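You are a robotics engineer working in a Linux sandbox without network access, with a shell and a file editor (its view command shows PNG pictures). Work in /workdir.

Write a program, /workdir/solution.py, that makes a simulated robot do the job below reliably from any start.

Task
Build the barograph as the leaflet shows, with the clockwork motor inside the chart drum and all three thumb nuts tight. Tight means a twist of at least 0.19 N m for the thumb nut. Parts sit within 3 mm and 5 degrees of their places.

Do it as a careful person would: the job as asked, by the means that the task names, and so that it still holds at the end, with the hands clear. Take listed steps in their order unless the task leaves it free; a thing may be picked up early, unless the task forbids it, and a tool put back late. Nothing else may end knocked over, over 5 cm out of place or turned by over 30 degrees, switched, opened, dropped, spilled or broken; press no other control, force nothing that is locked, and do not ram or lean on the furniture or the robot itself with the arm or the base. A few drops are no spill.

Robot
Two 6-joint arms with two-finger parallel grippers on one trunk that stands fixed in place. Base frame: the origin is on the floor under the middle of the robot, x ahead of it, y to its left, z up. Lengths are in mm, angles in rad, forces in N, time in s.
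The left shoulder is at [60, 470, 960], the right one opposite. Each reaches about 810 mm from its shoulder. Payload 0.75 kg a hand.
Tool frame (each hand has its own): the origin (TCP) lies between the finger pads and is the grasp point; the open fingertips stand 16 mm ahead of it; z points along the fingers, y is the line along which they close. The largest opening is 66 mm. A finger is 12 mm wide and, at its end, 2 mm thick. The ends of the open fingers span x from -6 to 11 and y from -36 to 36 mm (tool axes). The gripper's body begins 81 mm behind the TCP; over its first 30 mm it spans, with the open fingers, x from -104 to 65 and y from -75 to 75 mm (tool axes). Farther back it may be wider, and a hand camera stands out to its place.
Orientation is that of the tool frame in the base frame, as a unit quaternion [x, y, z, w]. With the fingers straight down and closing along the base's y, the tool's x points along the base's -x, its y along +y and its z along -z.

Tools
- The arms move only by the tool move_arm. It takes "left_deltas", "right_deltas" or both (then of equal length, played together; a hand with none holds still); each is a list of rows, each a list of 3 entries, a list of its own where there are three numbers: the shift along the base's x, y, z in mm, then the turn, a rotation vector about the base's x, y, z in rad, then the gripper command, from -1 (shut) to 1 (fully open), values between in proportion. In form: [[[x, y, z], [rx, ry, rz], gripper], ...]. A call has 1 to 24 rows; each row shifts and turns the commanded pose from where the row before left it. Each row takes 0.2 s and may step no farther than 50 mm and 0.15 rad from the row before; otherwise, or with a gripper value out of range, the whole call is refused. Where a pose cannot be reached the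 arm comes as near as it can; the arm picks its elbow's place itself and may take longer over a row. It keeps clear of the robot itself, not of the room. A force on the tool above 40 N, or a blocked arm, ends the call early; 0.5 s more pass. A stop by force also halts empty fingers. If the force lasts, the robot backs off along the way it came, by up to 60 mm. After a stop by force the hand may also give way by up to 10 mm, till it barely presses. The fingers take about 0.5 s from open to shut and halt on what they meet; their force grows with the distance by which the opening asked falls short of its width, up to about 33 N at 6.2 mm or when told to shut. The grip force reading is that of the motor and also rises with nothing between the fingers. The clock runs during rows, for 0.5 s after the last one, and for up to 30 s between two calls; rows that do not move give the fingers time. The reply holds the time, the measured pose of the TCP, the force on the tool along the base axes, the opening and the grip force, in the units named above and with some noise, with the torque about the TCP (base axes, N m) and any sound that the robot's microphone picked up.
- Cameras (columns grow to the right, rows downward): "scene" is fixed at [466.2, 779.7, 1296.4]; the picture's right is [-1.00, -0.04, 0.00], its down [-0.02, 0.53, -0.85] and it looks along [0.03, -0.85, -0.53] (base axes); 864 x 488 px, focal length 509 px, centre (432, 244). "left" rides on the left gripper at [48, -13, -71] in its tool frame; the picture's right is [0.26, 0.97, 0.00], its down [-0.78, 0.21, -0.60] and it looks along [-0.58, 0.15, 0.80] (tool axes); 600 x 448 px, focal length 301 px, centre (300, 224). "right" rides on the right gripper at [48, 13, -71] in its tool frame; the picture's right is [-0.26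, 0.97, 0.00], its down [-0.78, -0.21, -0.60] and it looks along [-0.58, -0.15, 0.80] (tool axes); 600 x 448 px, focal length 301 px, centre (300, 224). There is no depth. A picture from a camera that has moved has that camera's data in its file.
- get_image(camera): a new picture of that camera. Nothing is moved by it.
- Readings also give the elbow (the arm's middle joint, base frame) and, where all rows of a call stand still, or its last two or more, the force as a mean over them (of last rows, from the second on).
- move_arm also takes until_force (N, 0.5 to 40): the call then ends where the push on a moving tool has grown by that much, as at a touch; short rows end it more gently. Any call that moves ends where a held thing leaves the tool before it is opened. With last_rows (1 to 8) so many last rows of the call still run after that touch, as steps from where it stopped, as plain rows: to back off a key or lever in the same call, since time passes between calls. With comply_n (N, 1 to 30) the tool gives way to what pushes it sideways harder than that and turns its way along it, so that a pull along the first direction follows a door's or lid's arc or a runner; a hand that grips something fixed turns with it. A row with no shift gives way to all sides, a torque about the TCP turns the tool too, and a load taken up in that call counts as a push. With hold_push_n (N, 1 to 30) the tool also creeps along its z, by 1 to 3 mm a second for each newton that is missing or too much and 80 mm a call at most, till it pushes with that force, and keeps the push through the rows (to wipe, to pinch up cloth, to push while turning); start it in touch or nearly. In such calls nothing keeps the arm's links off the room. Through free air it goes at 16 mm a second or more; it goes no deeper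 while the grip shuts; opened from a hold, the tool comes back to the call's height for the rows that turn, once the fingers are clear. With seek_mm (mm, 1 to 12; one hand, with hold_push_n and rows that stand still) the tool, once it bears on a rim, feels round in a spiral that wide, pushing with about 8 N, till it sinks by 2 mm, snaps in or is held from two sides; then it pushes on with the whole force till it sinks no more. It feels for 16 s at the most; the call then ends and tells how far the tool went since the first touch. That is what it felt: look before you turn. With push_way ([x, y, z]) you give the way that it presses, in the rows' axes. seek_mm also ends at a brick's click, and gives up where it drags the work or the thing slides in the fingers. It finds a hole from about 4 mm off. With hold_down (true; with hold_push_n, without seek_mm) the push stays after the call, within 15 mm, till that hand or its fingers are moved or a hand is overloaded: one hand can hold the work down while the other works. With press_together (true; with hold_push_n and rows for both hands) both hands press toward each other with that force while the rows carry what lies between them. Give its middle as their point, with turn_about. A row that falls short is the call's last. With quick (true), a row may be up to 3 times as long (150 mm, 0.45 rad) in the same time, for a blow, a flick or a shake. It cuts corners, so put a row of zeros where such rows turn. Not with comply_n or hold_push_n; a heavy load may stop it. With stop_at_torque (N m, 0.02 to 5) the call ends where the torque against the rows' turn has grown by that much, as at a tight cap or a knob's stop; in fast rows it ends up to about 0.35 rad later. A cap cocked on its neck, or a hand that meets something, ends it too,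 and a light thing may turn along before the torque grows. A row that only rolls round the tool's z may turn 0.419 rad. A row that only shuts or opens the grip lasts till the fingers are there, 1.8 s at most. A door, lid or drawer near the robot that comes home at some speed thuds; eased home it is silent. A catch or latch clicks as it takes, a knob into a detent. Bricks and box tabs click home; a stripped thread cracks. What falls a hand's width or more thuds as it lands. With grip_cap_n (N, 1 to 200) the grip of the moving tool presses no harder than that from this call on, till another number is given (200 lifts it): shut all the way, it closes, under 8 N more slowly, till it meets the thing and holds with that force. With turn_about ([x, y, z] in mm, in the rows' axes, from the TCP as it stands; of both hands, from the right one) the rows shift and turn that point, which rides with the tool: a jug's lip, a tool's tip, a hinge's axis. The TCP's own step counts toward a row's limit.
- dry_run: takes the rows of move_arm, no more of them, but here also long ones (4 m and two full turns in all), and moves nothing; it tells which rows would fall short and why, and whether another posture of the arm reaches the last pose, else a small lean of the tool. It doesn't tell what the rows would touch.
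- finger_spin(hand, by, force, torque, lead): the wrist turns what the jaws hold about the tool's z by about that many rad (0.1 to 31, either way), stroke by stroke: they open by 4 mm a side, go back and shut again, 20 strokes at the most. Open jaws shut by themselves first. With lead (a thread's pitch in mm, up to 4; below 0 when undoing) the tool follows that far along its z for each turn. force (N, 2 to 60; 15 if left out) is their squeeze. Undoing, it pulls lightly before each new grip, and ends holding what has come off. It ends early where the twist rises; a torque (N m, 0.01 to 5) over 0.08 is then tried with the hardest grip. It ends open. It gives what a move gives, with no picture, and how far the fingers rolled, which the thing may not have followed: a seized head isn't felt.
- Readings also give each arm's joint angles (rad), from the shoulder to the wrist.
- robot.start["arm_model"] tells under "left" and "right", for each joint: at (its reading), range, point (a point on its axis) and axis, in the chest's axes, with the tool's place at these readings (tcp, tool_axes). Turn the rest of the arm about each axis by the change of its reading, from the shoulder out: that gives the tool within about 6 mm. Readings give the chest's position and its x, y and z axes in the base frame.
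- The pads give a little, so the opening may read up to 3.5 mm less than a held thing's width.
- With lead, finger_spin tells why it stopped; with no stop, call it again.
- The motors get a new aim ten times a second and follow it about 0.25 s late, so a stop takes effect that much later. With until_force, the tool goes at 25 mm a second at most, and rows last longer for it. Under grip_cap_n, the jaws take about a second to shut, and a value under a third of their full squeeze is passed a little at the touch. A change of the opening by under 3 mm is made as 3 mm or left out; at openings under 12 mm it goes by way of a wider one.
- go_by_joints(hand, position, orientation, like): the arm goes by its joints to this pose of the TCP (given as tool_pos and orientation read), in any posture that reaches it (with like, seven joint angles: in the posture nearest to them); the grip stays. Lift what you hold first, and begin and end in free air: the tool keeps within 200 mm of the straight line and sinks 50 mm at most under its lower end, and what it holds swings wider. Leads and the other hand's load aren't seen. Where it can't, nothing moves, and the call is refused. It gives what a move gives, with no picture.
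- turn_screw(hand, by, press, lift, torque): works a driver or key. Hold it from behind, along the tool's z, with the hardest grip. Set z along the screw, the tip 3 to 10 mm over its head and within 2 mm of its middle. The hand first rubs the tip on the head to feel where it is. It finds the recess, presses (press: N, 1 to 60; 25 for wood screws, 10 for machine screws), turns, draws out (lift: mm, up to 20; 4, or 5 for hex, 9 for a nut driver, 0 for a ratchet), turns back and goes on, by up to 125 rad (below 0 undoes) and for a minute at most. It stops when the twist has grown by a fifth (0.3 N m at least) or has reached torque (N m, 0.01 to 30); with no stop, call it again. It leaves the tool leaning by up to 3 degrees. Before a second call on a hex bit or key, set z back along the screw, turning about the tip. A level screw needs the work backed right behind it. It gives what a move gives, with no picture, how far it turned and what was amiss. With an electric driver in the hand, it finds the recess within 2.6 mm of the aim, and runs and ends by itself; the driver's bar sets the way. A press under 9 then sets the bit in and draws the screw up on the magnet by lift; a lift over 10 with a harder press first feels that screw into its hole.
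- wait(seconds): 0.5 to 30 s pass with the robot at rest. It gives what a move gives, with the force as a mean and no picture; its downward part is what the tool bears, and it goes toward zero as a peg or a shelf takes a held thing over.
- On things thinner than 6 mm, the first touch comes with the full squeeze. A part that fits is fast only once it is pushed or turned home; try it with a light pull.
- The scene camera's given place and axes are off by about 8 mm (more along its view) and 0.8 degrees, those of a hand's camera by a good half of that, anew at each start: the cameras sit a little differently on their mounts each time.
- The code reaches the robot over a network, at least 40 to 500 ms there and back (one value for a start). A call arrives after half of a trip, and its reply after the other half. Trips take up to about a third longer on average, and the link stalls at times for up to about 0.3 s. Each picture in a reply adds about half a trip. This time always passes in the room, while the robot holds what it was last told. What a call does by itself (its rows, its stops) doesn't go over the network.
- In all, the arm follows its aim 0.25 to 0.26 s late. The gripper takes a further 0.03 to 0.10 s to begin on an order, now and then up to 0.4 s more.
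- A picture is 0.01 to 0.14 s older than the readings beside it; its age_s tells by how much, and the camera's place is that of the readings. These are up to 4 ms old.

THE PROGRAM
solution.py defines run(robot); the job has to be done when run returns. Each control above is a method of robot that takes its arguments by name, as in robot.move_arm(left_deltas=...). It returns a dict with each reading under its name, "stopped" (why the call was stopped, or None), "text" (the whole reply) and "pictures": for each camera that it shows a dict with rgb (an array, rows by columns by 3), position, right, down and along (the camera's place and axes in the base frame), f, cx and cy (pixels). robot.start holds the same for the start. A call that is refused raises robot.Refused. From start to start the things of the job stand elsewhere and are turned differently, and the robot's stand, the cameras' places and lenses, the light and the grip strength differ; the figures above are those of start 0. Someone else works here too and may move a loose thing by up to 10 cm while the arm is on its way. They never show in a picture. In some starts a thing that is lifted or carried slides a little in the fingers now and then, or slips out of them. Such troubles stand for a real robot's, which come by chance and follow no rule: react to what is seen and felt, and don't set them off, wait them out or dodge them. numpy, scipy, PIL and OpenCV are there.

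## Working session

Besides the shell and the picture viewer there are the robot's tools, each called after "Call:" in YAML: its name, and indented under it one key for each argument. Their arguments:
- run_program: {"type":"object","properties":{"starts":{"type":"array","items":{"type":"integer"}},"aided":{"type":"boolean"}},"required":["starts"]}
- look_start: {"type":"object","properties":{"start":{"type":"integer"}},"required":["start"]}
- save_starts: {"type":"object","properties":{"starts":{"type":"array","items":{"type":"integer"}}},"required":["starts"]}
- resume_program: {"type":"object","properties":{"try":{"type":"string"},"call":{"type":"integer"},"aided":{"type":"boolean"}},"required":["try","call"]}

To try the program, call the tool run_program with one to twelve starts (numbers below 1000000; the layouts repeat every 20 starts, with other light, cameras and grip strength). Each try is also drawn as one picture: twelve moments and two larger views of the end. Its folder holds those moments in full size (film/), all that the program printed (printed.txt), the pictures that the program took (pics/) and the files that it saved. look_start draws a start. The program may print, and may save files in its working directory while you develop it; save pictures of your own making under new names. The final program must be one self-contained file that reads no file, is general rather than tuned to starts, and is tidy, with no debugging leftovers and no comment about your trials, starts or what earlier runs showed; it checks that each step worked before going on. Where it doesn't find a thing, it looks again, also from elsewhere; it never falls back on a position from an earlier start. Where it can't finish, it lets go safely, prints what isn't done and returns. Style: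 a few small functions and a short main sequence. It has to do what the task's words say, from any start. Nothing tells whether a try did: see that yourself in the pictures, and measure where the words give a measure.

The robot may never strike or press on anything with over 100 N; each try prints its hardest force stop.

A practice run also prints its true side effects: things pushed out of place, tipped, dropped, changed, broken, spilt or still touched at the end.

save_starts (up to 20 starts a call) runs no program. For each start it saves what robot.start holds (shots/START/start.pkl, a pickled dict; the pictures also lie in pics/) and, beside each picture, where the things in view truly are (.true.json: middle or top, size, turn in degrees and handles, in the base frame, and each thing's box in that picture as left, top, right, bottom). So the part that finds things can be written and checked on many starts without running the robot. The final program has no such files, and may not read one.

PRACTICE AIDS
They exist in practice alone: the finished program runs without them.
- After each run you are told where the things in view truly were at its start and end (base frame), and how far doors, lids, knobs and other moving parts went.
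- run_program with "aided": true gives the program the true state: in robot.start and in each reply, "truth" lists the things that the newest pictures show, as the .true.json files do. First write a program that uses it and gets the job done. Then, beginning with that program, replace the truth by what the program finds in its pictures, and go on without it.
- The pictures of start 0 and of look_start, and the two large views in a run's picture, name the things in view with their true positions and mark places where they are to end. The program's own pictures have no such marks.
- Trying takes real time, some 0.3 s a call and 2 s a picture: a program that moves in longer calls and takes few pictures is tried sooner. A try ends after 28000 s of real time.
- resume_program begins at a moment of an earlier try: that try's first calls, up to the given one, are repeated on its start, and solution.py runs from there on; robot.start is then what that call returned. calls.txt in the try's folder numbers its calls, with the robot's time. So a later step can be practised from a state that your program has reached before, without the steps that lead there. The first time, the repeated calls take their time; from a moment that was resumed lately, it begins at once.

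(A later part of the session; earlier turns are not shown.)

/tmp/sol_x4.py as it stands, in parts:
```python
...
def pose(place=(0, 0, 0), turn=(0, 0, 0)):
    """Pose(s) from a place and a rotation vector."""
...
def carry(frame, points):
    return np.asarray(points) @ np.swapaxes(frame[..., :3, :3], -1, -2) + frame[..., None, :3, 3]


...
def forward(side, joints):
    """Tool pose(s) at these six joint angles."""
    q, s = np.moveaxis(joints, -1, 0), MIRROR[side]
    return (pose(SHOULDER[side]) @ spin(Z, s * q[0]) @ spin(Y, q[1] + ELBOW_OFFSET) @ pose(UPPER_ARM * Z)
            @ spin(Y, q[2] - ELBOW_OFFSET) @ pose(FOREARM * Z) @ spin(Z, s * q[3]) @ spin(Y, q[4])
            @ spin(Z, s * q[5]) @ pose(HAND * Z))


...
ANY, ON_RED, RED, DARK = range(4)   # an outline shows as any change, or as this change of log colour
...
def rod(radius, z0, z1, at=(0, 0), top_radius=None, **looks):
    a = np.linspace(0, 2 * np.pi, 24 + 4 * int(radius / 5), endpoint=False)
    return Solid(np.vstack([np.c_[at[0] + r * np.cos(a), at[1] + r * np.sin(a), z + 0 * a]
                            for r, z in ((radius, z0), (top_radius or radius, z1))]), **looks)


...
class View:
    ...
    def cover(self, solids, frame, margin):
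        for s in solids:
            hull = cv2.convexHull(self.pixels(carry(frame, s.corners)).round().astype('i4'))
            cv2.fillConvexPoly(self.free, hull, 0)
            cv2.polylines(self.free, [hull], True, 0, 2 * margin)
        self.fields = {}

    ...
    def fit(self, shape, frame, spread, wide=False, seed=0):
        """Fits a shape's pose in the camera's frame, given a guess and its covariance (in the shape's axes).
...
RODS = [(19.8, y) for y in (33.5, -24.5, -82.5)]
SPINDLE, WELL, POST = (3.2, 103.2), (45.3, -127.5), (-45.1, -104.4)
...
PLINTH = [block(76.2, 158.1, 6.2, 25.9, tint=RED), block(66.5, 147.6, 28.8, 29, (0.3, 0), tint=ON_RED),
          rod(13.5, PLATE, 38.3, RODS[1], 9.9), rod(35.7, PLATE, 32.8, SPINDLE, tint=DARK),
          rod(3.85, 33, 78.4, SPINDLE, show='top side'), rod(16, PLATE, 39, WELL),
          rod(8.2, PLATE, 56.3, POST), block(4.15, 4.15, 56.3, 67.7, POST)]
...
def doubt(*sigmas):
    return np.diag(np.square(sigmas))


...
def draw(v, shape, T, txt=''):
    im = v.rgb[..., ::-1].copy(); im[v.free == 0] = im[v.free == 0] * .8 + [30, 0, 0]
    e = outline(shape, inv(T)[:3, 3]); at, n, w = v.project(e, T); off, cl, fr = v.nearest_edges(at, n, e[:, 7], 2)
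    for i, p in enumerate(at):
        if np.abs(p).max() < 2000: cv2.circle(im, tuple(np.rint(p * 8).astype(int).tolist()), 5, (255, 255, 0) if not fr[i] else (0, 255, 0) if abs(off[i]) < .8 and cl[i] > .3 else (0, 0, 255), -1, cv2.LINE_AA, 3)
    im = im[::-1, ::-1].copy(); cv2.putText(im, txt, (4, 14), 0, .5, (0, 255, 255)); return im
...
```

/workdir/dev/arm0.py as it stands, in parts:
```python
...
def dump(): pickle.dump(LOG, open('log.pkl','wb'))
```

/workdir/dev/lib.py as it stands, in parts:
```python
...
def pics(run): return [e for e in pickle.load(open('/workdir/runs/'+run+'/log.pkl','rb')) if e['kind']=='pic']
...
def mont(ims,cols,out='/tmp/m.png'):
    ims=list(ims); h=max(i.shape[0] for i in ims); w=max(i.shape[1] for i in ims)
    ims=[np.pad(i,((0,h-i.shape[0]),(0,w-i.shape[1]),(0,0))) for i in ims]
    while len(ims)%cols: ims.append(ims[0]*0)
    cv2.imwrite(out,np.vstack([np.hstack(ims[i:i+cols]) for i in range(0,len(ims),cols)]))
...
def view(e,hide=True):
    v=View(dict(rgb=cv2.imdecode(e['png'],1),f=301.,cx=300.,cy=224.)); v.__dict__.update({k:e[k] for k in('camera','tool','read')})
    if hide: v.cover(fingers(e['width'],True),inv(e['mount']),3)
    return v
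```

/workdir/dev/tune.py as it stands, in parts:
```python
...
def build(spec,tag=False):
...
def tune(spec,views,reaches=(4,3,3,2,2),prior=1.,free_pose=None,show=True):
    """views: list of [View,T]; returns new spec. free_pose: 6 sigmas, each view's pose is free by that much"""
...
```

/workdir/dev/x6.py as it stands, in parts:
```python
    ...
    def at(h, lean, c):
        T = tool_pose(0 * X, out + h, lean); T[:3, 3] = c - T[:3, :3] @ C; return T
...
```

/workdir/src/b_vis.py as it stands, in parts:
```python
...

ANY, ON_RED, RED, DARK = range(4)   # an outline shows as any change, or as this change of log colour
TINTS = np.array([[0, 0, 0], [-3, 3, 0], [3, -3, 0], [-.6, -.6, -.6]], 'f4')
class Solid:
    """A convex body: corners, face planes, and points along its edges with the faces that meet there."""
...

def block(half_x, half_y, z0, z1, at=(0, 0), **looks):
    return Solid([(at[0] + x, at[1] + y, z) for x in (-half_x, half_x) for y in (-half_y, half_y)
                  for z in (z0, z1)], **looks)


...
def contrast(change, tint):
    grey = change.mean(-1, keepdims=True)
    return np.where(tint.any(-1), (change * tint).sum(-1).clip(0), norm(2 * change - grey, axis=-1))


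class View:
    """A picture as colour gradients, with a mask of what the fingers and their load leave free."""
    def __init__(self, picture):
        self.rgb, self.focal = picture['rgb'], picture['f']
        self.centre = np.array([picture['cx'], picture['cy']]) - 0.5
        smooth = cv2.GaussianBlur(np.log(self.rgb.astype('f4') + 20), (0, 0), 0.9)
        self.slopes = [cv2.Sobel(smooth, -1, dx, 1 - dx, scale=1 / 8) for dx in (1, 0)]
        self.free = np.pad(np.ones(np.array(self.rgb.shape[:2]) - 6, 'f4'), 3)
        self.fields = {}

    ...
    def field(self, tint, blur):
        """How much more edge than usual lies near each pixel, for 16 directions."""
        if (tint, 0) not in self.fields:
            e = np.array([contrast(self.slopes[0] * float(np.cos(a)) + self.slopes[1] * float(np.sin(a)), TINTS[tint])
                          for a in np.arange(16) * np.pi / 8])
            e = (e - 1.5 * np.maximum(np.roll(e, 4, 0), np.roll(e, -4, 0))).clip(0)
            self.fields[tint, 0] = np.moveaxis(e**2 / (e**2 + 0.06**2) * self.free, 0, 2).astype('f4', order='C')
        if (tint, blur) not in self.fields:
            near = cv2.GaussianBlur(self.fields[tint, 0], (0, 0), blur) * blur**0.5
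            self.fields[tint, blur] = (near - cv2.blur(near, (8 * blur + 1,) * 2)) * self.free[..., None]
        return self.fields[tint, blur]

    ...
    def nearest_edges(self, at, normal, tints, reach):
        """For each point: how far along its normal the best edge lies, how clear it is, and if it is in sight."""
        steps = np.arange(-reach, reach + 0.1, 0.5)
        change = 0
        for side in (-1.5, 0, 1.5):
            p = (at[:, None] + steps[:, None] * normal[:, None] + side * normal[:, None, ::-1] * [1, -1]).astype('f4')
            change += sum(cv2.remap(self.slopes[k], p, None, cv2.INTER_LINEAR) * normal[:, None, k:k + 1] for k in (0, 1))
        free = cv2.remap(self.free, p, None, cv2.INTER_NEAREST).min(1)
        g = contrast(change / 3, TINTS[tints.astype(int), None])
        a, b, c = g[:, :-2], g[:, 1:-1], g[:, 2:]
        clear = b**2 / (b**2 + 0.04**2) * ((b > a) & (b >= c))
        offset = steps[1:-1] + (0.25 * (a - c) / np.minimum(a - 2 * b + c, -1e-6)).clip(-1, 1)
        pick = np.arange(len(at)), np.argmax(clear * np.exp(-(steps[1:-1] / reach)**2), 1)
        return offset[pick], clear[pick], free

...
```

```bash
cd /workdir; python3 - <<'E'
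import json
for s in range(20):
    print(s,[(lambda d:(d['f'],d['cx'],d['cy']))(json.load(open('/workdir/shots/%d/pics/000_%s.json'%(s,c)))) for c in ('left','right','scene')])
s=open('src/b_vis.py').read()
s=s.replace('''        smooth = cv2.GaussianBlur(np.log(self.rgb.astype('f4') + 20), (0, 0), 0.9)
''','''        smooth, self.level = (cv2.GaussianBlur(self.rgb.astype('f4') + 20, (0, 0), blur) for blur in (0.9, 2))
''')
s=s.replace('''            e = np.array([contrast(self.slopes[0] * float(np.cos(a)) + self.slopes[1] * float(np.sin(a)), TINTS[tint])
                          for a in np.arange(16) * np.pi / 8])''','''            across, down = (slope / self.level for slope in self.slopes)
            e = np.array([contrast(across * float(np.cos(a)) + down * float(np.sin(a)), TINTS[tint])
                          for a in np.arange(16) * np.pi / 8])''')
s=s.replace('''        g = contrast(change / 3, TINTS[tints.astype(int), None])
''','''        level = cv2.remap(self.level, p, None, cv2.INTER_LINEAR, borderMode=cv2.BORDER_REPLICATE).mean(1, keepdims=True)
        g = contrast(change / level / 3, TINTS[tints.astype(int), None])
''')
s=s.replace("# an outline shows as any change, or as this change of log colour","# an outline shows as any change, or as this relative change of colour")
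open('src/b_vis.py','w').write(s)
E
cat dev/t5.py | head -40; cat dev/t8.py | head -30
```

```text
0 [(301.0, 300.0, 224.0), (301.0, 300.0, 224.0), (509.1, 432.0, 244.0)]
1 [(301.0, 300.0, 224.0), (301.0, 300.0, 224.0), (648.5, 432.0, 244.0)]
2 [(301.0, 300.0, 224.0), (301.0, 300.0, 224.0), (601.8, 432.0, 244.0)]
3 [(301.0, 300.0, 224.0), (301.0, 300.0, 224.0), (632.2, 432.0, 244.0)]
4 [(301.0, 300.0, 224.0), (301.0, 300.0, 224.0), (670.4, 432.0, 244.0)]
5 [(301.0, 300.0, 224.0), (301.0, 300.0, 224.0), (608.2, 432.0, 244.0)]
6 [(301.0, 300.0, 224.0), (301.0, 300.0, 224.0), (547.1, 432.0, 244.0)]
7 [(301.0, 300.0, 224.0), (301.0, 300.0, 224.0), (530.0, 432.0, 244.0)]
8 [(301.0, 300.0, 224.0), (301.0, 300.0, 224.0), (652.5, 432.0, 244.0)]
9 [(301.0, 300.0, 224.0), (301.0, 300.0, 224.0), (670.4, 432.0, 244.0)]
10 [(301.0, 300.0, 224.0), (301.0, 300.0, 224.0), (670.4, 432.0, 244.0)]
11 [(301.0, 300.0, 224.0), (301.0, 300.0, 224.0), (624.2, 432.0, 244.0)]
12 [(301.0, 300.0, 224.0), (301.0, 300.0, 224.0), (582.9, 432.0, 244.0)]
13 [(301.0, 300.0, 224.0), (301.0, 300.0, 224.0), (568.6, 432.0, 244.0)]
14 [(301.0, 300.0, 224.0), (301.0, 300.0, 224.0), (592.8, 432.0, 244.0)]
15 [(301.0, 300.0, 224.0), (301.0, 300.0, 224.0), (642.4, 432.0, 244.0)]
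16 [(301.0, 300.0, 224.0), (301.0, 300.0, 224.0), (589.1, 432.0, 244.0)]
17 [(301.0, 300.0, 224.0), (301.0, 300.0, 224.0), (560.9, 432.0, 244.0)]
18 [(301.0, 300.0, 224.0), (301.0, 300.0, 224.0), (607.1, 432.0, 244.0)]
19 [(301.0, 300.0, 224.0), (301.0, 300.0, 224.0), (616.7, 432.0, 244.0)]
from lib import *
def look_pose(side,target,heading,lean,roll,rng):
    T=tool_pose((0,0,0),heading*DEG*MIRROR[side],lean*DEG)@spin(Z,roll*DEG*MIRROR[side])
    eye=MOUNT[side][:3,3]; ray=np.array([8,0,16])-eye
    T[:3,3]=target-T[:3,:3]@(eye+rng*ray/norm(ray)); return T
PL=[(567,-50)]
def ok(v):
    for p in PL:
        for side in('left',):
            T=look_pose(side,np.r_[p[0],p[1],790],*v); q=backward(side,T)
            low=carry(T,[(x,y,z) for x in(-104,65) for y in(-75,75) for z in(-81,)]+[(0,36,16),(0,-36,16)])[:,2].min()
            if norm(wrist(side,T))>585 or norm(wrist(side,T))<280 or low<925 or not .45<q[4]<2.0 or abs(q[3])>1.6 or abs(q[5])>2.6 or q[1]<-.9: return False
    return True
r=np.random.default_rng(1); C=[]
while len(C)<500:
    v=(r.integers(-8,16)*5,r.integers(-7,10)*5,r.integers(-6,7)*10,r.integers(20,40)*10)
    if ok(v): C.append(v)
def info(v,side='left',p=(567,-50)):
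    q=backward(side,look_pose(side,np.r_[p,790],*v))
    f=lambda x: inv(forward(side,q+x[:6])@from_six(x[6:12])@MOUNT[side])@pose(np.r_[p,770]+x[12:15]*[1,1,0],[0,0,x[14]])
    T0=inv(f(np.zeros(15))); J=np.array([to_six(T0@f(1e-5*e))/1e-5 for e in np.eye(15)]).T
    J/=np.r_[.6,.5,.5,.004,.004,.003][:,None]*(v[3]/250)**1.3; return J.T@J
I=np.array([info(v) for v in C]); H0=np.diag(1/np.r_[.03,.01,.01,.06,.015,.03,.3,.3,.3,.003,.003,.003,3,3,.01]**2)
w=np.r_[0,.3/.01**2,.3/.01**2,.3/.01**2,1/.01**2,1/.01**2,1,1,1.5,0,0,0,0,0,0]
Js=[]
for p,h,l in[((430,250,770),-30,0),((550,350,770),-10,35),((660,220,790),-20,20),((500,-70,860),-50,35),((480,50,830),-45,10)]:
    q=backward('left',tool_pose(p,h*DEG,l*DEG)); f=lambda x: forward('left',q+x[:6]); T0=f(np.zeros(15))
    Js.append(np.array([np.r_[(f(1e-5*e)-T0)[2,3],to_six(f(1e-5*e)@inv(T0))[3:5]*200]/1e-5 for e in np.eye(15)]).T)
Js=np.vstack(Js); WW=Js.T@Js
cost=lambda S: (inv(H0+I[S].sum(0))*WW).sum()
for n in(4,6):
    S=list(range(n))
    for it in range(4):
        for k in range(n): S[k]=min((c for c in range(len(C)) if c not in S[:k]+S[k+1:]),key=lambda c:cost(S[:k]+[c]+S[k+1:]))
    sd=np.sqrt(np.diag(inv(H0+I[S].sum(0)))); print([tuple(map(int,C[c])) for c in S]); print(sd[:6]/DEG,sd[6:9],sd[9:12]/DEG)
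    print(np.sqrt(np.diag(Js@inv(H0+I[S].sum(0))@Js.T)).reshape(-1,3))
    for c in S: print(C[c],backward('left',look_pose('left',np.r_[567,-50,790],*C[c])),look_pose('left',np.r_[567,-50,790],*C[c])[:3,3])
from lib import *
K=kit(); g=lambda n:[p for p in K if p.name==n]
def best(side,pt,rise,op,obs,H=HEADINGS):
    c,room,st=grip_costs(side,np.array(pt,float),rise,op,obs,H); i=np.unravel_index(c.argmin(),c.shape)
    return '%s l%2.0f h%4.0f r%3.0f s%3.0f c%3.0f'%(side[0],LEANS[i[0]]/DEG,H[i[1]]/DEG,room[i],st[i],c[i])
for px in (492,442):
  for py in (0,-50,-100):
    pl=Part('plinth',PLINTH,0,0); pl.pose=pose((px,py,740)); obs=surface([pl]); W=lambda xy,z:(px+xy[0],py+xy[1],740+z); t=time.time()
    print(px,py)
    for h in (98,80,60,42): print('  caps',h,best('left',W(RODS[1],h+10),146-h,58,obs),'|',best('right',W(RODS[1],h+10),146-h,58,obs))
    print('  bottle',best('right',W(WELL,52),30,34,obs),'nutB',best('right',W(RODS[1],108),50,36,obs),'pilA',best('right',W(RODS[0],106),125,28,obs),'beam',best('right',W(RODS[1],128),35,32,obs[obs[:,2]<850],np.array([90*DEG])))
    print('  nutA',best('left',W(RODS[0],140),25,36,obs[obs[:,2]<850]),best('right',W(RODS[0],140),25,36,obs[obs[:,2]<850]),'t %.1f'%(time.time()-t))
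```

```bash
cd /workdir; grep 'fit' runs/015_start1/out.txt | awk '{print $2,$4,$5,$6,$8}' | head -40 | tr '\n' ';'; cat > dev/t9.py <<'E'
from tune import *
SP=[['base','b',0,0,76.2,158.1,6.2,25.9,dict(tint=RED)],['plate','b',.3,0,66.5,147.6,28.8,29,dict(tint=ON_RED)],
['boss','c',*RODS[1],13.5,9.9,30,38.3,{}],['disc','r',*SPINDLE,35.7,35.7,30,32.8,dict(tint=DARK)],['spindle','r',*SPINDLE,3.85,3.85,33,78.4,dict(show='top side')],
['well','r',*WELL,16,16,30,39,{}],['wellin','r',*WELL,13,13,39,39.1,dict(show='top')],['post','r',*POST,8.2,8.2,30,56.3,{}],['tenon','b',*POST,4.15,4.15,56.3,67.7,{}]]
for n,p,h in zip('ABC',RODS,(144,112,144)):
    SP+=[['rod'+n,'r',*p,2.85,2.85,30,h-2,dict(show='side')],['tip'+n,'c',*p,2.9,1.8,h-2,h-.2,dict(show='top side')]]
SP+=[['screw','r',x,y,3,3,30,30.2,dict(show='top')] for x in(-57.8,57.8) for y in(-139.7,139.7)]
def gather():
    out=[]
    for run,idx,sh in [('009_start%d'%s,list(range(14))+[24,25,26,27],0) for s in(0,1,7,9)]+[('015_start1',[0,3,4,5,6,7,8],1),('011_start1',[0,3,4,5,6,7],1),('010_start1',[0,1,2,3],0)]:
        E=pics(run); cp=pickle.load(open('/workdir/runs/%s/cp_%s.pkl'%((run,'cal') if run[:3]=='009' else (run,'caps') if run[:3]!='010' else (run,'held')),'rb')) if run[:3]!='011' else pickle.load(open('/workdir/runs/015_start1/cp_caps.pkl','rb'))
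        for i in idx:
            if i>=len(E): continue
            e=E[i]; a=[a for a in cp['arms'] if a['side']==e['side']][0]; e['mount']=a['mount']; v=view(e); v.camera=forward(e['side'],e['read']+a['offsets'])@a['mount']
            if sh and i: v.cover([rod(15,-26,36,(3,0))],inv(a['mount']),2); v.cover([rod(15,-5,30,(0,0))],inv(v.camera)@pose(v.tool[:3,3]-25*Z),2)
            T=inv(v.camera)@cp['P']
            T,C,q=v.fit(PLINTH,T,doubt(3,3,2,.008,.008,.01),True)
            print(run,i,'%.2f'%q,end='; ')
            if q>.45: v.fields={}; out.append([v,T])
    return out
if __name__=='__main__':
    V=gather(); pickle.dump([(v.__dict__,T) for v,T in V],open('/tmp/V.pkl','wb')); print(len(V))
    out=tune(SP,V,(4,3,3,2,2),prior=1,free_pose=[3,3,3,.01,.01,.01]); S=build(out)
    V.sort(key=lambda x:norm(x[1][:3,3]))
    mont([draw(v,S,T,s=1.6) for v,T in (V[0],V[3],V[8],V[14])],2)
E
time python3 dev/t9.py
```

```text
001 0 locate n=18 0.63;002 1 locate n=3 0.63;003 2 locate n=3 0.59;004 3 locate n=3 0.57;005 3 locate n=18 0.48;006 4 locate n=3 0.58;007 4 locate n=18 0.43;008 5 locate n=3 0.59;009 5 locate n=18 0.42;010 6 locate n=3 0.57;011 6 locate n=18 0.41;012 7 locate n=3 0.57;013 7 locate n=18 0.35;014 8 locate n=3 0.58;015 8 locate n=18 0.37;016 10 locate n=2 0.59;017 11 locate n=2 0.55;018 12 locate n=2 0.36;019 12 locate n=21 0.46;020 13 locate n=2 0.35;021 13 locate n=21 0.46;022 14 locate n=2 0.38;023 14 locate n=21 0.46;024 15 locate n=2 0.33;025 15 locate n=21 0.48;026 16 locate n=2 0.39;027 16 locate n=21 0.47;028 17 locate n=2 0.43;029 17 locate n=21 0.47;030 19 locate n=2 0.61;031 20 locate n=2 0.56;032 21 locate n=2 0.37;033 21 locate n=23 0.46;034 22 locate n=2 0.36;035 22 locate n=23 0.46;036 23 locate n=2 0.38;037 23 locate n=23 0.46;038 24 locate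 n=2 0.39;039 24 locate n=23 0.52;040 25 locate n=2 0.40;009_start0 0 0.66; 009_start0 1 0.70; 009_start0 2 0.66; 009_start0 3 0.61; 009_start0 4 0.60; 009_start0 5 0.58; 009_start0 6 0.62; 009_start0 7 0.66; 009_start0 8 0.67; 009_start0 9 0.63; 009_start0 10 0.65; 009_start0 11 0.60; 009_start0 12 0.51; 009_start0 13 0.64; 009_start0 24 0.56; 009_start0 25 0.42; 009_start0 26 0.10; 009_start0 27 0.10; 009_start1 0 0.60; 009_start1 1 0.66; 009_start1 2 0.64; 009_start1 3 0.61; 009_start1 4 0.56; 009_start1 5 0.58; 009_start1 6 0.61; 009_start1 7 0.66; 009_start1 8 0.65; 009_start1 9 0.64; 009_start1 10 0.62; 009_start1 11 0.61; 009_start1 12 0.57; 009_start1 13 0.64; 009_start1 24 0.51; 009_start1 25 0.39; 009_start1 26 0.23; 009_start1 27 0.53; 009_start7 0 0.63; 009_start7 1 0.61; 009_start7 2 0.57; 009_start7 3 0.55; 009_start7 4 0.52; 009_start7 5 0.53; 009_start7 6 0.57; 009_start7 7 0.60; 009_start7 8 0.65; 009_start7 9 0.62; 009_start7 10 0.62; 009_start7 11 0.54; 009_start7 12 0.55; 009_start7 13 0.57; 009_start7 24 0.47; 009_start7 25 0.30; 009_start7 26 0.17; 009_start7 27 0.49; 009_start9 0 0.61; 009_start9 1 0.58; 009_start9 2 0.54; 009_start9 3 0.57; 009_start9 4 0.48; 009_start9 5 0.49; 009_start9 6 0.55; 009_start9 7 0.59; 009_start9 8 0.60; 009_start9 9 0.59; 009_start9 10 0.57; 009_start9 11 0.53; 009_start9 12 0.48; 009_start9 13 0.60; 009_start9 24 0.47; 009_start9 25 0.43; 009_start9 26 0.42; 009_start9 27 0.51; 015_start1 0 0.64; 015_start1 3 0.48; 015_start1 4 0.40; 015_start1 5 0.38; 015_start1 6 0.34; 015_start1 7 0.37; 015_start1 8 0.35; 011_start1 0 0.64; 011_start1 3 0.39; 011_start1 4 0.37; 011_start1 5 0.37; 011_start1 6 0.36; 011_start1 7 0.36; 010_start1 0 0.47; 010_start1 1 0.43; 010_start1 2 0.06; 010_start1 3 0.08; 67
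base        0.07     0.07    76.60   158.46     6.66    25.30  q 0.57 of 9133
plate       0.19     0.34    66.50   147.70    28.70    28.75  q 0.68 of 8419
boss       20.02   -24.56    13.73     9.85    29.83    38.15  q 0.55 of 1366
disc        3.17   103.17    35.75    35.75?   29.62    32.73  q 0.84 of 2684
spindle     3.21   103.09     3.86     3.86?   33.00?   78.07  q 0.50 of 1084
well       45.44  -127.36    15.72    15.72?   29.97    38.33  q 0.48 of 1351
wellin     45.01  -127.43    12.15    12.15?   39.00?   39.71  q 0.59 of 665
post      -44.74  -104.64     8.42     8.42?   29.51    56.54  q 0.53 of 1613
tenon     -44.80  -104.54     4.02     3.93    55.89?   67.63  q 0.60 of 830
rodA       19.68    33.20     2.90     2.90?   30.00?  142.00? q 0.64 of 2614
tipA       20.55?   33.16?    3.21?    0.53?  142.23?  144.18? q 0.41 of 127
rodB       19.85   -24.68     2.94     2.94?   30.00?  110.00? q 0.60 of 1677
tipB       19.56?  -24.75?    3.46?    0.87   110.38?  112.73? q 0.42 of 148
rodC       19.81   -82.40     2.79     2.79?   30.00?  142.00? q 0.64 of 2454
tipC       19.86   -82.50     2.85?    1.75   141.97?  143.72  q 0.44 of 170
screw     -57.62  -139.45     2.84     2.84?   30.00?   30.30  q 0.56 of 223
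screw     -58.52   139.40     1.99     1.99?   29.55?   29.73  q 0.62 of 152
screw      57.33? -139.39?    3.16?    3.16?   30.00?   30.14? q 0.13 of 16
screw      58.01?  139.76     3.00     3.00?   30.00?   30.31  q 0.60 of 176
real	3m15.186s
user	3m9.189s
sys	0m7.489s
```

View /tmp/m.png

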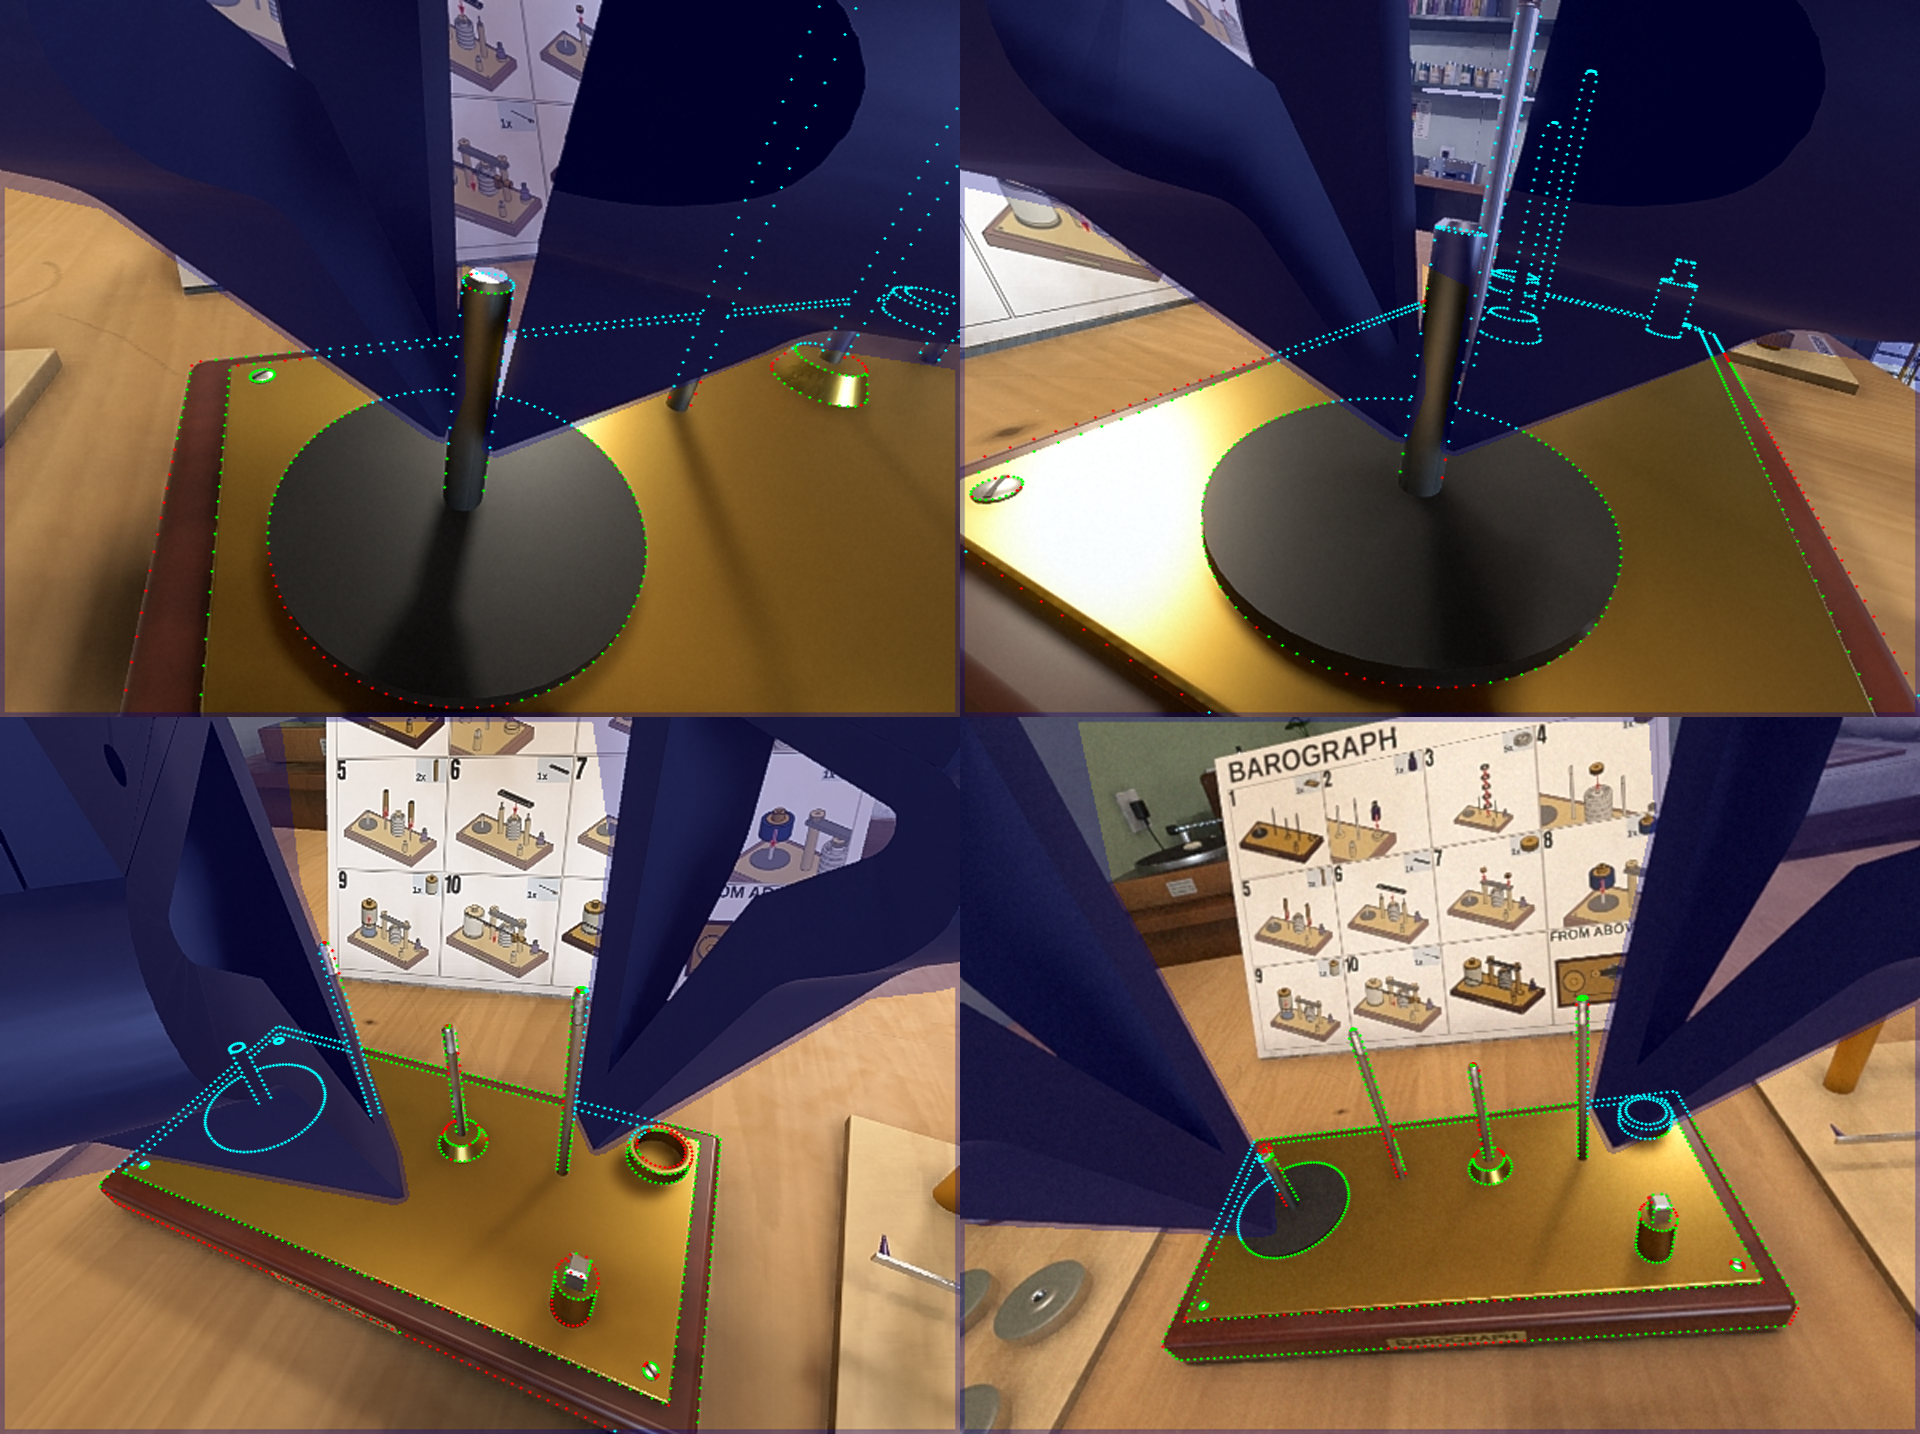

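```bash
cd /workdir; python3 -c "
import json
d=json.load(open('shots/1/pics/000_scene.true.json')); d=d['things'] if isinstance(d,dict) else d
print([t for t in d if 'plinth' in t['name']])"; cat > dev/t.py <<'E'
from t9 import *
E=pics('015_start1'); cp=pickle.load(open('/workdir/runs/015_start1/cp_caps.pkl','rb'))
ims=[]
for i in (3,8):
    e=E[i]; v=view(e); v.cover([rod(15,-5,50,(0,0))],inv(v.camera)@pose(v.tool[:3,3]-28*Z),2)
    T,C,q=v.fit(PLINTH,inv(v.camera)@cp['P'],doubt(3,3,2,.008,.008,.01),True)
    v.free[:]=1
    ims.append(draw(v,PLINTH,T,s=2.6)[150:1100,300:1300])
mont(ims,2)
E
python3 dev/t.py
```

```text
[{'name': 'barograph plinth', 'centre': [592.0, 0.0, 812.0], 'size': [320.0, 156.0, 144.0], 'yaw': -90.0, 'tilt': 0, 'foot_top_z': [740.0, 884.0], 'box': [355, 194, 551, 340]}]
```

View /tmp/m.png

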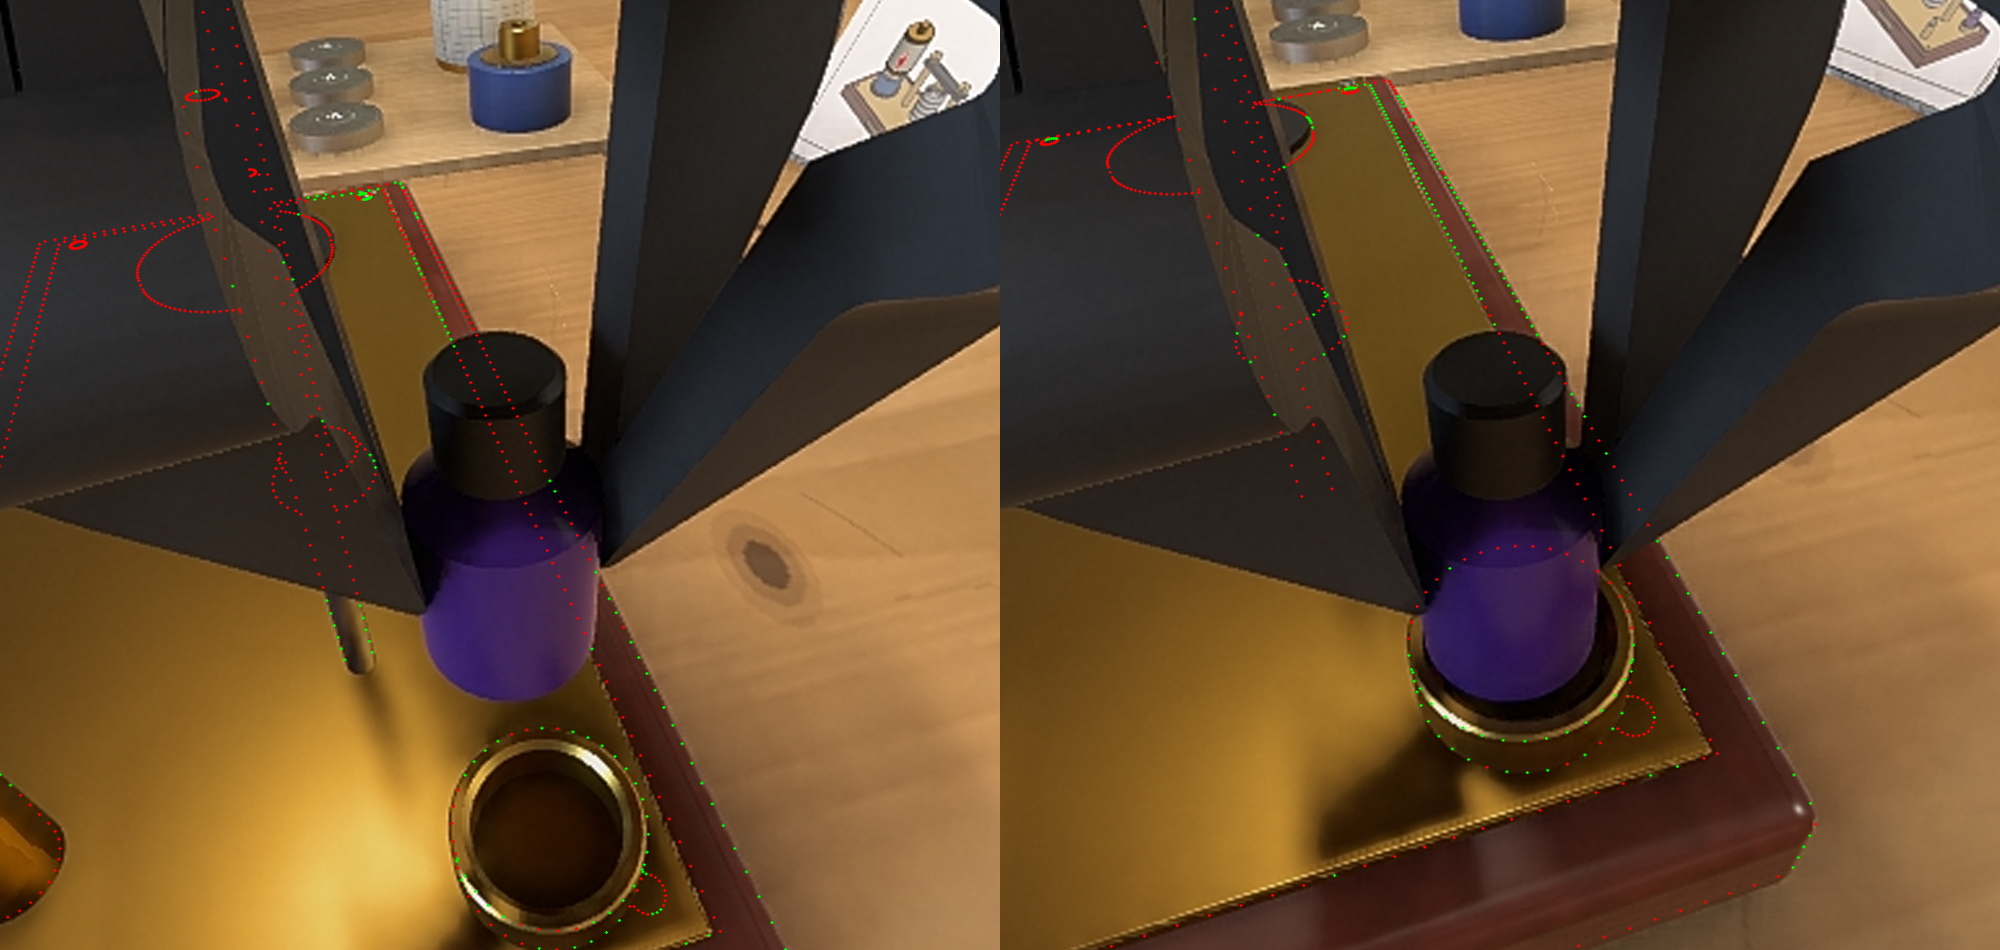

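```bash
cd /workdir; python3 - <<'E'
s=open('src/b_vis.py').read()
s=s.replace('''def block(half_x, half_y, z0, z1, at=(0, 0), **looks):
    return Solid([(at[0] + x, at[1] + y, z) for x in (-half_x, half_x) for y in (-half_y, half_y)
                  for z in (z0, z1)], **looks)
''','''def block(half_x, half_y, z0, z1, at=(0, 0), rounding=0, **looks):
    corner = np.unique(1 - np.array([X, Y, Z, *(1 - np.eye(3)) / 2**0.5]), axis=0) * rounding
    return Solid([(at[0] + x * (half_x - a), at[1] + y * (half_y - b), z)
                  for x in (-1, 1) for y in (-1, 1) for a, b, c in corner for z in (z0 + c, z1 - c)], **looks)
''')
s=s.replace("corner = np.unique(1 - np.array([X, Y, Z, *(1 - np.eye(3)) / 2**0.5]), axis=0) * rounding","corner = np.unique(rounding * (1 - np.array([X, Y, Z, *(1 - np.eye(3)) / 2**0.5])), axis=0)")
open('src/b_vis.py','w').write(s)
E
cat > dev/t.py <<'E'
from t9 import *
import copy
def load():
    o=[]
    for d,T in pickle.load(open('/tmp/V.pkl','rb')):
        v=View.__new__(View); v.__dict__=d; o.append([v,T])
    return o
V=load()[::2]
for run,idx in (('015_start1',(3,5,8,12,14,17)),('011_start1',(3,5,7)),('022_start1',(0,1,20,32))):
  E=pics(run); cp=pickle.load(open('/workdir/runs/015_start1/cp_caps.pkl','rb'))
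  for i in idx:
    e=E[i]; v=view(e)
    if run[:3]=='022': v.cover([rod(27,38,118,RODS[1])],inv(v.camera)@cp['P'],3)
    else: v.cover([rod(14,-5,50,(0,0))] if i<10 else [rod(30,5,24)],inv(v.camera)@pose(carry(v.tool,[[3,0,10]])[0]-(22 if i<10 else 20)*Z),2)
    T,C,q=v.fit(PLINTH,inv(v.camera)@cp['P'],doubt(3,3,2,.008,.008,.01),True); v.fields={}; V.append([v,T]); print(run,i,q)
pickle.dump([(v.__dict__,T) for v,T in V],open('/tmp/V2.pkl','wb'))
for r in (3,5):
    S=[s for s in copy.deepcopy(SP) if not(s[0]=='screw' and s[2]>0 and s[3]<0)]
    S[0]=['base','b',0,0,78,160,5,28,dict(tint=RED,rounding=r)]
    S[1]=['plate','b',0,0,66.7,148,28,30,dict(tint=ON_RED)]
    S[5]=['well','r',*WELL,16,16,30,38.3,{}]; S[6]=['wellin','r',*WELL,12.7,12.7,37.5,37.6,dict(show='top',tint=DARK)]
    S[5][7]=37.4
    W=[[v,T] for v,T in V]; out=tune(S,W,(4,3,2,2),prior=1,free_pose=[3,3,3,.01,.01,.01])
S=build(out)
mont([draw(v,S,T,s=1.6) for v,T in (W[-13],W[-11],W[-9],W[-3])],2)
E
time python3 dev/t.py
```

```text
015_start1 3 0.46996992989173053
015_start1 5 0.38114542039422267
015_start1 8 0.36651295160504443
015_start1 12 0.4735312689535665
015_start1 14 0.47846406345403714
015_start1 17 0.5482919326338017
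011_start1 3 0.4468265912946942
011_start1 5 0.3684147167926955
011_start1 7 0.3581050314629463
022_start1 0 0.5339259356026352
022_start1 1 0.47497761889652707
022_start1 20 0.5970621361764524
022_start1 32 0.5762644886563271
base       -0.05     0.16    77.43   159.09     5.65    26.37  q 0.59 of 5132
plate       0.03     0.36    66.27   147.63    29.06    29.27  q 0.68 of 4741
boss       20.02   -24.60    13.80     9.89    29.87    38.19  q 0.57 of 680
disc        3.05   103.29    35.77    35.77?   29.68    32.89  q 0.85 of 1387
spindle     3.19   103.19     3.84     3.84?   33.00?   78.15  q 0.49 of 527
well       45.19  -127.53    16.20    16.20?   30.72    39.34  q 0.56 of 1072
wellin     45.10? -127.57?   12.48?   12.48?   37.50?   38.87? q 0.00 of 0
post      -44.89  -104.54     8.25     8.25?   29.01    56.02  q 0.48 of 1137
tenon     -45.00  -104.52     4.05     4.00    55.82    67.65  q 0.65 of 741
rodA       19.88    33.32     2.93     2.93?   30.00?  142.00? q 0.63 of 1347
tipA       19.87    33.34     2.82?    1.95   141.95?  143.63  q 0.52 of 155
rodB       19.79   -24.63     2.87     2.87?   30.00?  110.00? q 0.59 of 884
tipB       20.03?  -24.66?    3.28?    1.95   110.24?  112.04? q 0.42 of 113
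rodC       19.89   -82.44     2.93     2.93?   30.00?  142.00? q 0.63 of 1485
tipC       20.03   -82.45     2.71?    2.01   141.91?  143.77  q 0.52 of 190
screw     -57.80  -139.47     2.91     2.91?   30.00?   30.51  q 0.53 of 115
screw     -58.03?  139.59?    2.12     2.12?   29.20?   29.25? q 0.56 of 97
screw      58.04?  139.94?    2.97     2.97?   30.00?   30.32? q 0.61 of 72
base       -0.04     0.15    77.88   159.47     4.92    27.07  q 0.60 of 5106
plate       0.03     0.37    66.30   147.61    29.13    29.20  q 0.68 of 4739
boss       19.98   -24.57    13.79     9.89    29.89    38.23  q 0.57 of 680
disc        3.06   103.26    35.79    35.79?   29.71    32.84  q 0.85 of 1388
spindle     3.21   103.13     3.85     3.85?   33.00?   78.15  q 0.49 of 528
well       45.17  -127.45    16.18    16.18?   30.76    39.38  q 0.56 of 1071
wellin     45.08? -127.55?   12.48?   12.48?   37.50?   38.92? q 0.00 of 0
post      -44.88  -104.49     8.26     8.26?   29.07    56.06  q 0.48 of 1144
tenon     -44.96  -104.46     4.06     4.01    55.84?   67.68  q 0.63 of 575
rodA       19.88    33.30     2.94     2.94?   30.00?  142.00? q 0.64 of 1347
tipA       19.85    33.33     2.77?    1.95   141.92?  143.56  q 0.52 of 154
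rodB       19.82   -24.63     2.90     2.90?   30.00?  110.00? q 0.59 of 883
tipB       19.97?  -24.66?    3.27?    1.96   110.24?  111.98? q 0.43 of 113
rodC       19.91   -82.41     2.93     2.93?   30.00?  142.00? q 0.63 of 1486
tipC       20.04   -82.43     2.84?    2.02   141.97?  143.70  q 0.54 of 190
screw     -57.74  -139.43     2.96     2.96?   30.00?   30.43  q 0.53 of 117
screw     -58.06?  139.50?    2.07     2.07?   29.20?   29.25? q 0.58 of 96
screw      58.04?  139.92?    2.96     2.96?   30.00?   30.31? q 0.61 of 72
real	0m36.888s
user	0m36.755s
sys	0m2.515s
```

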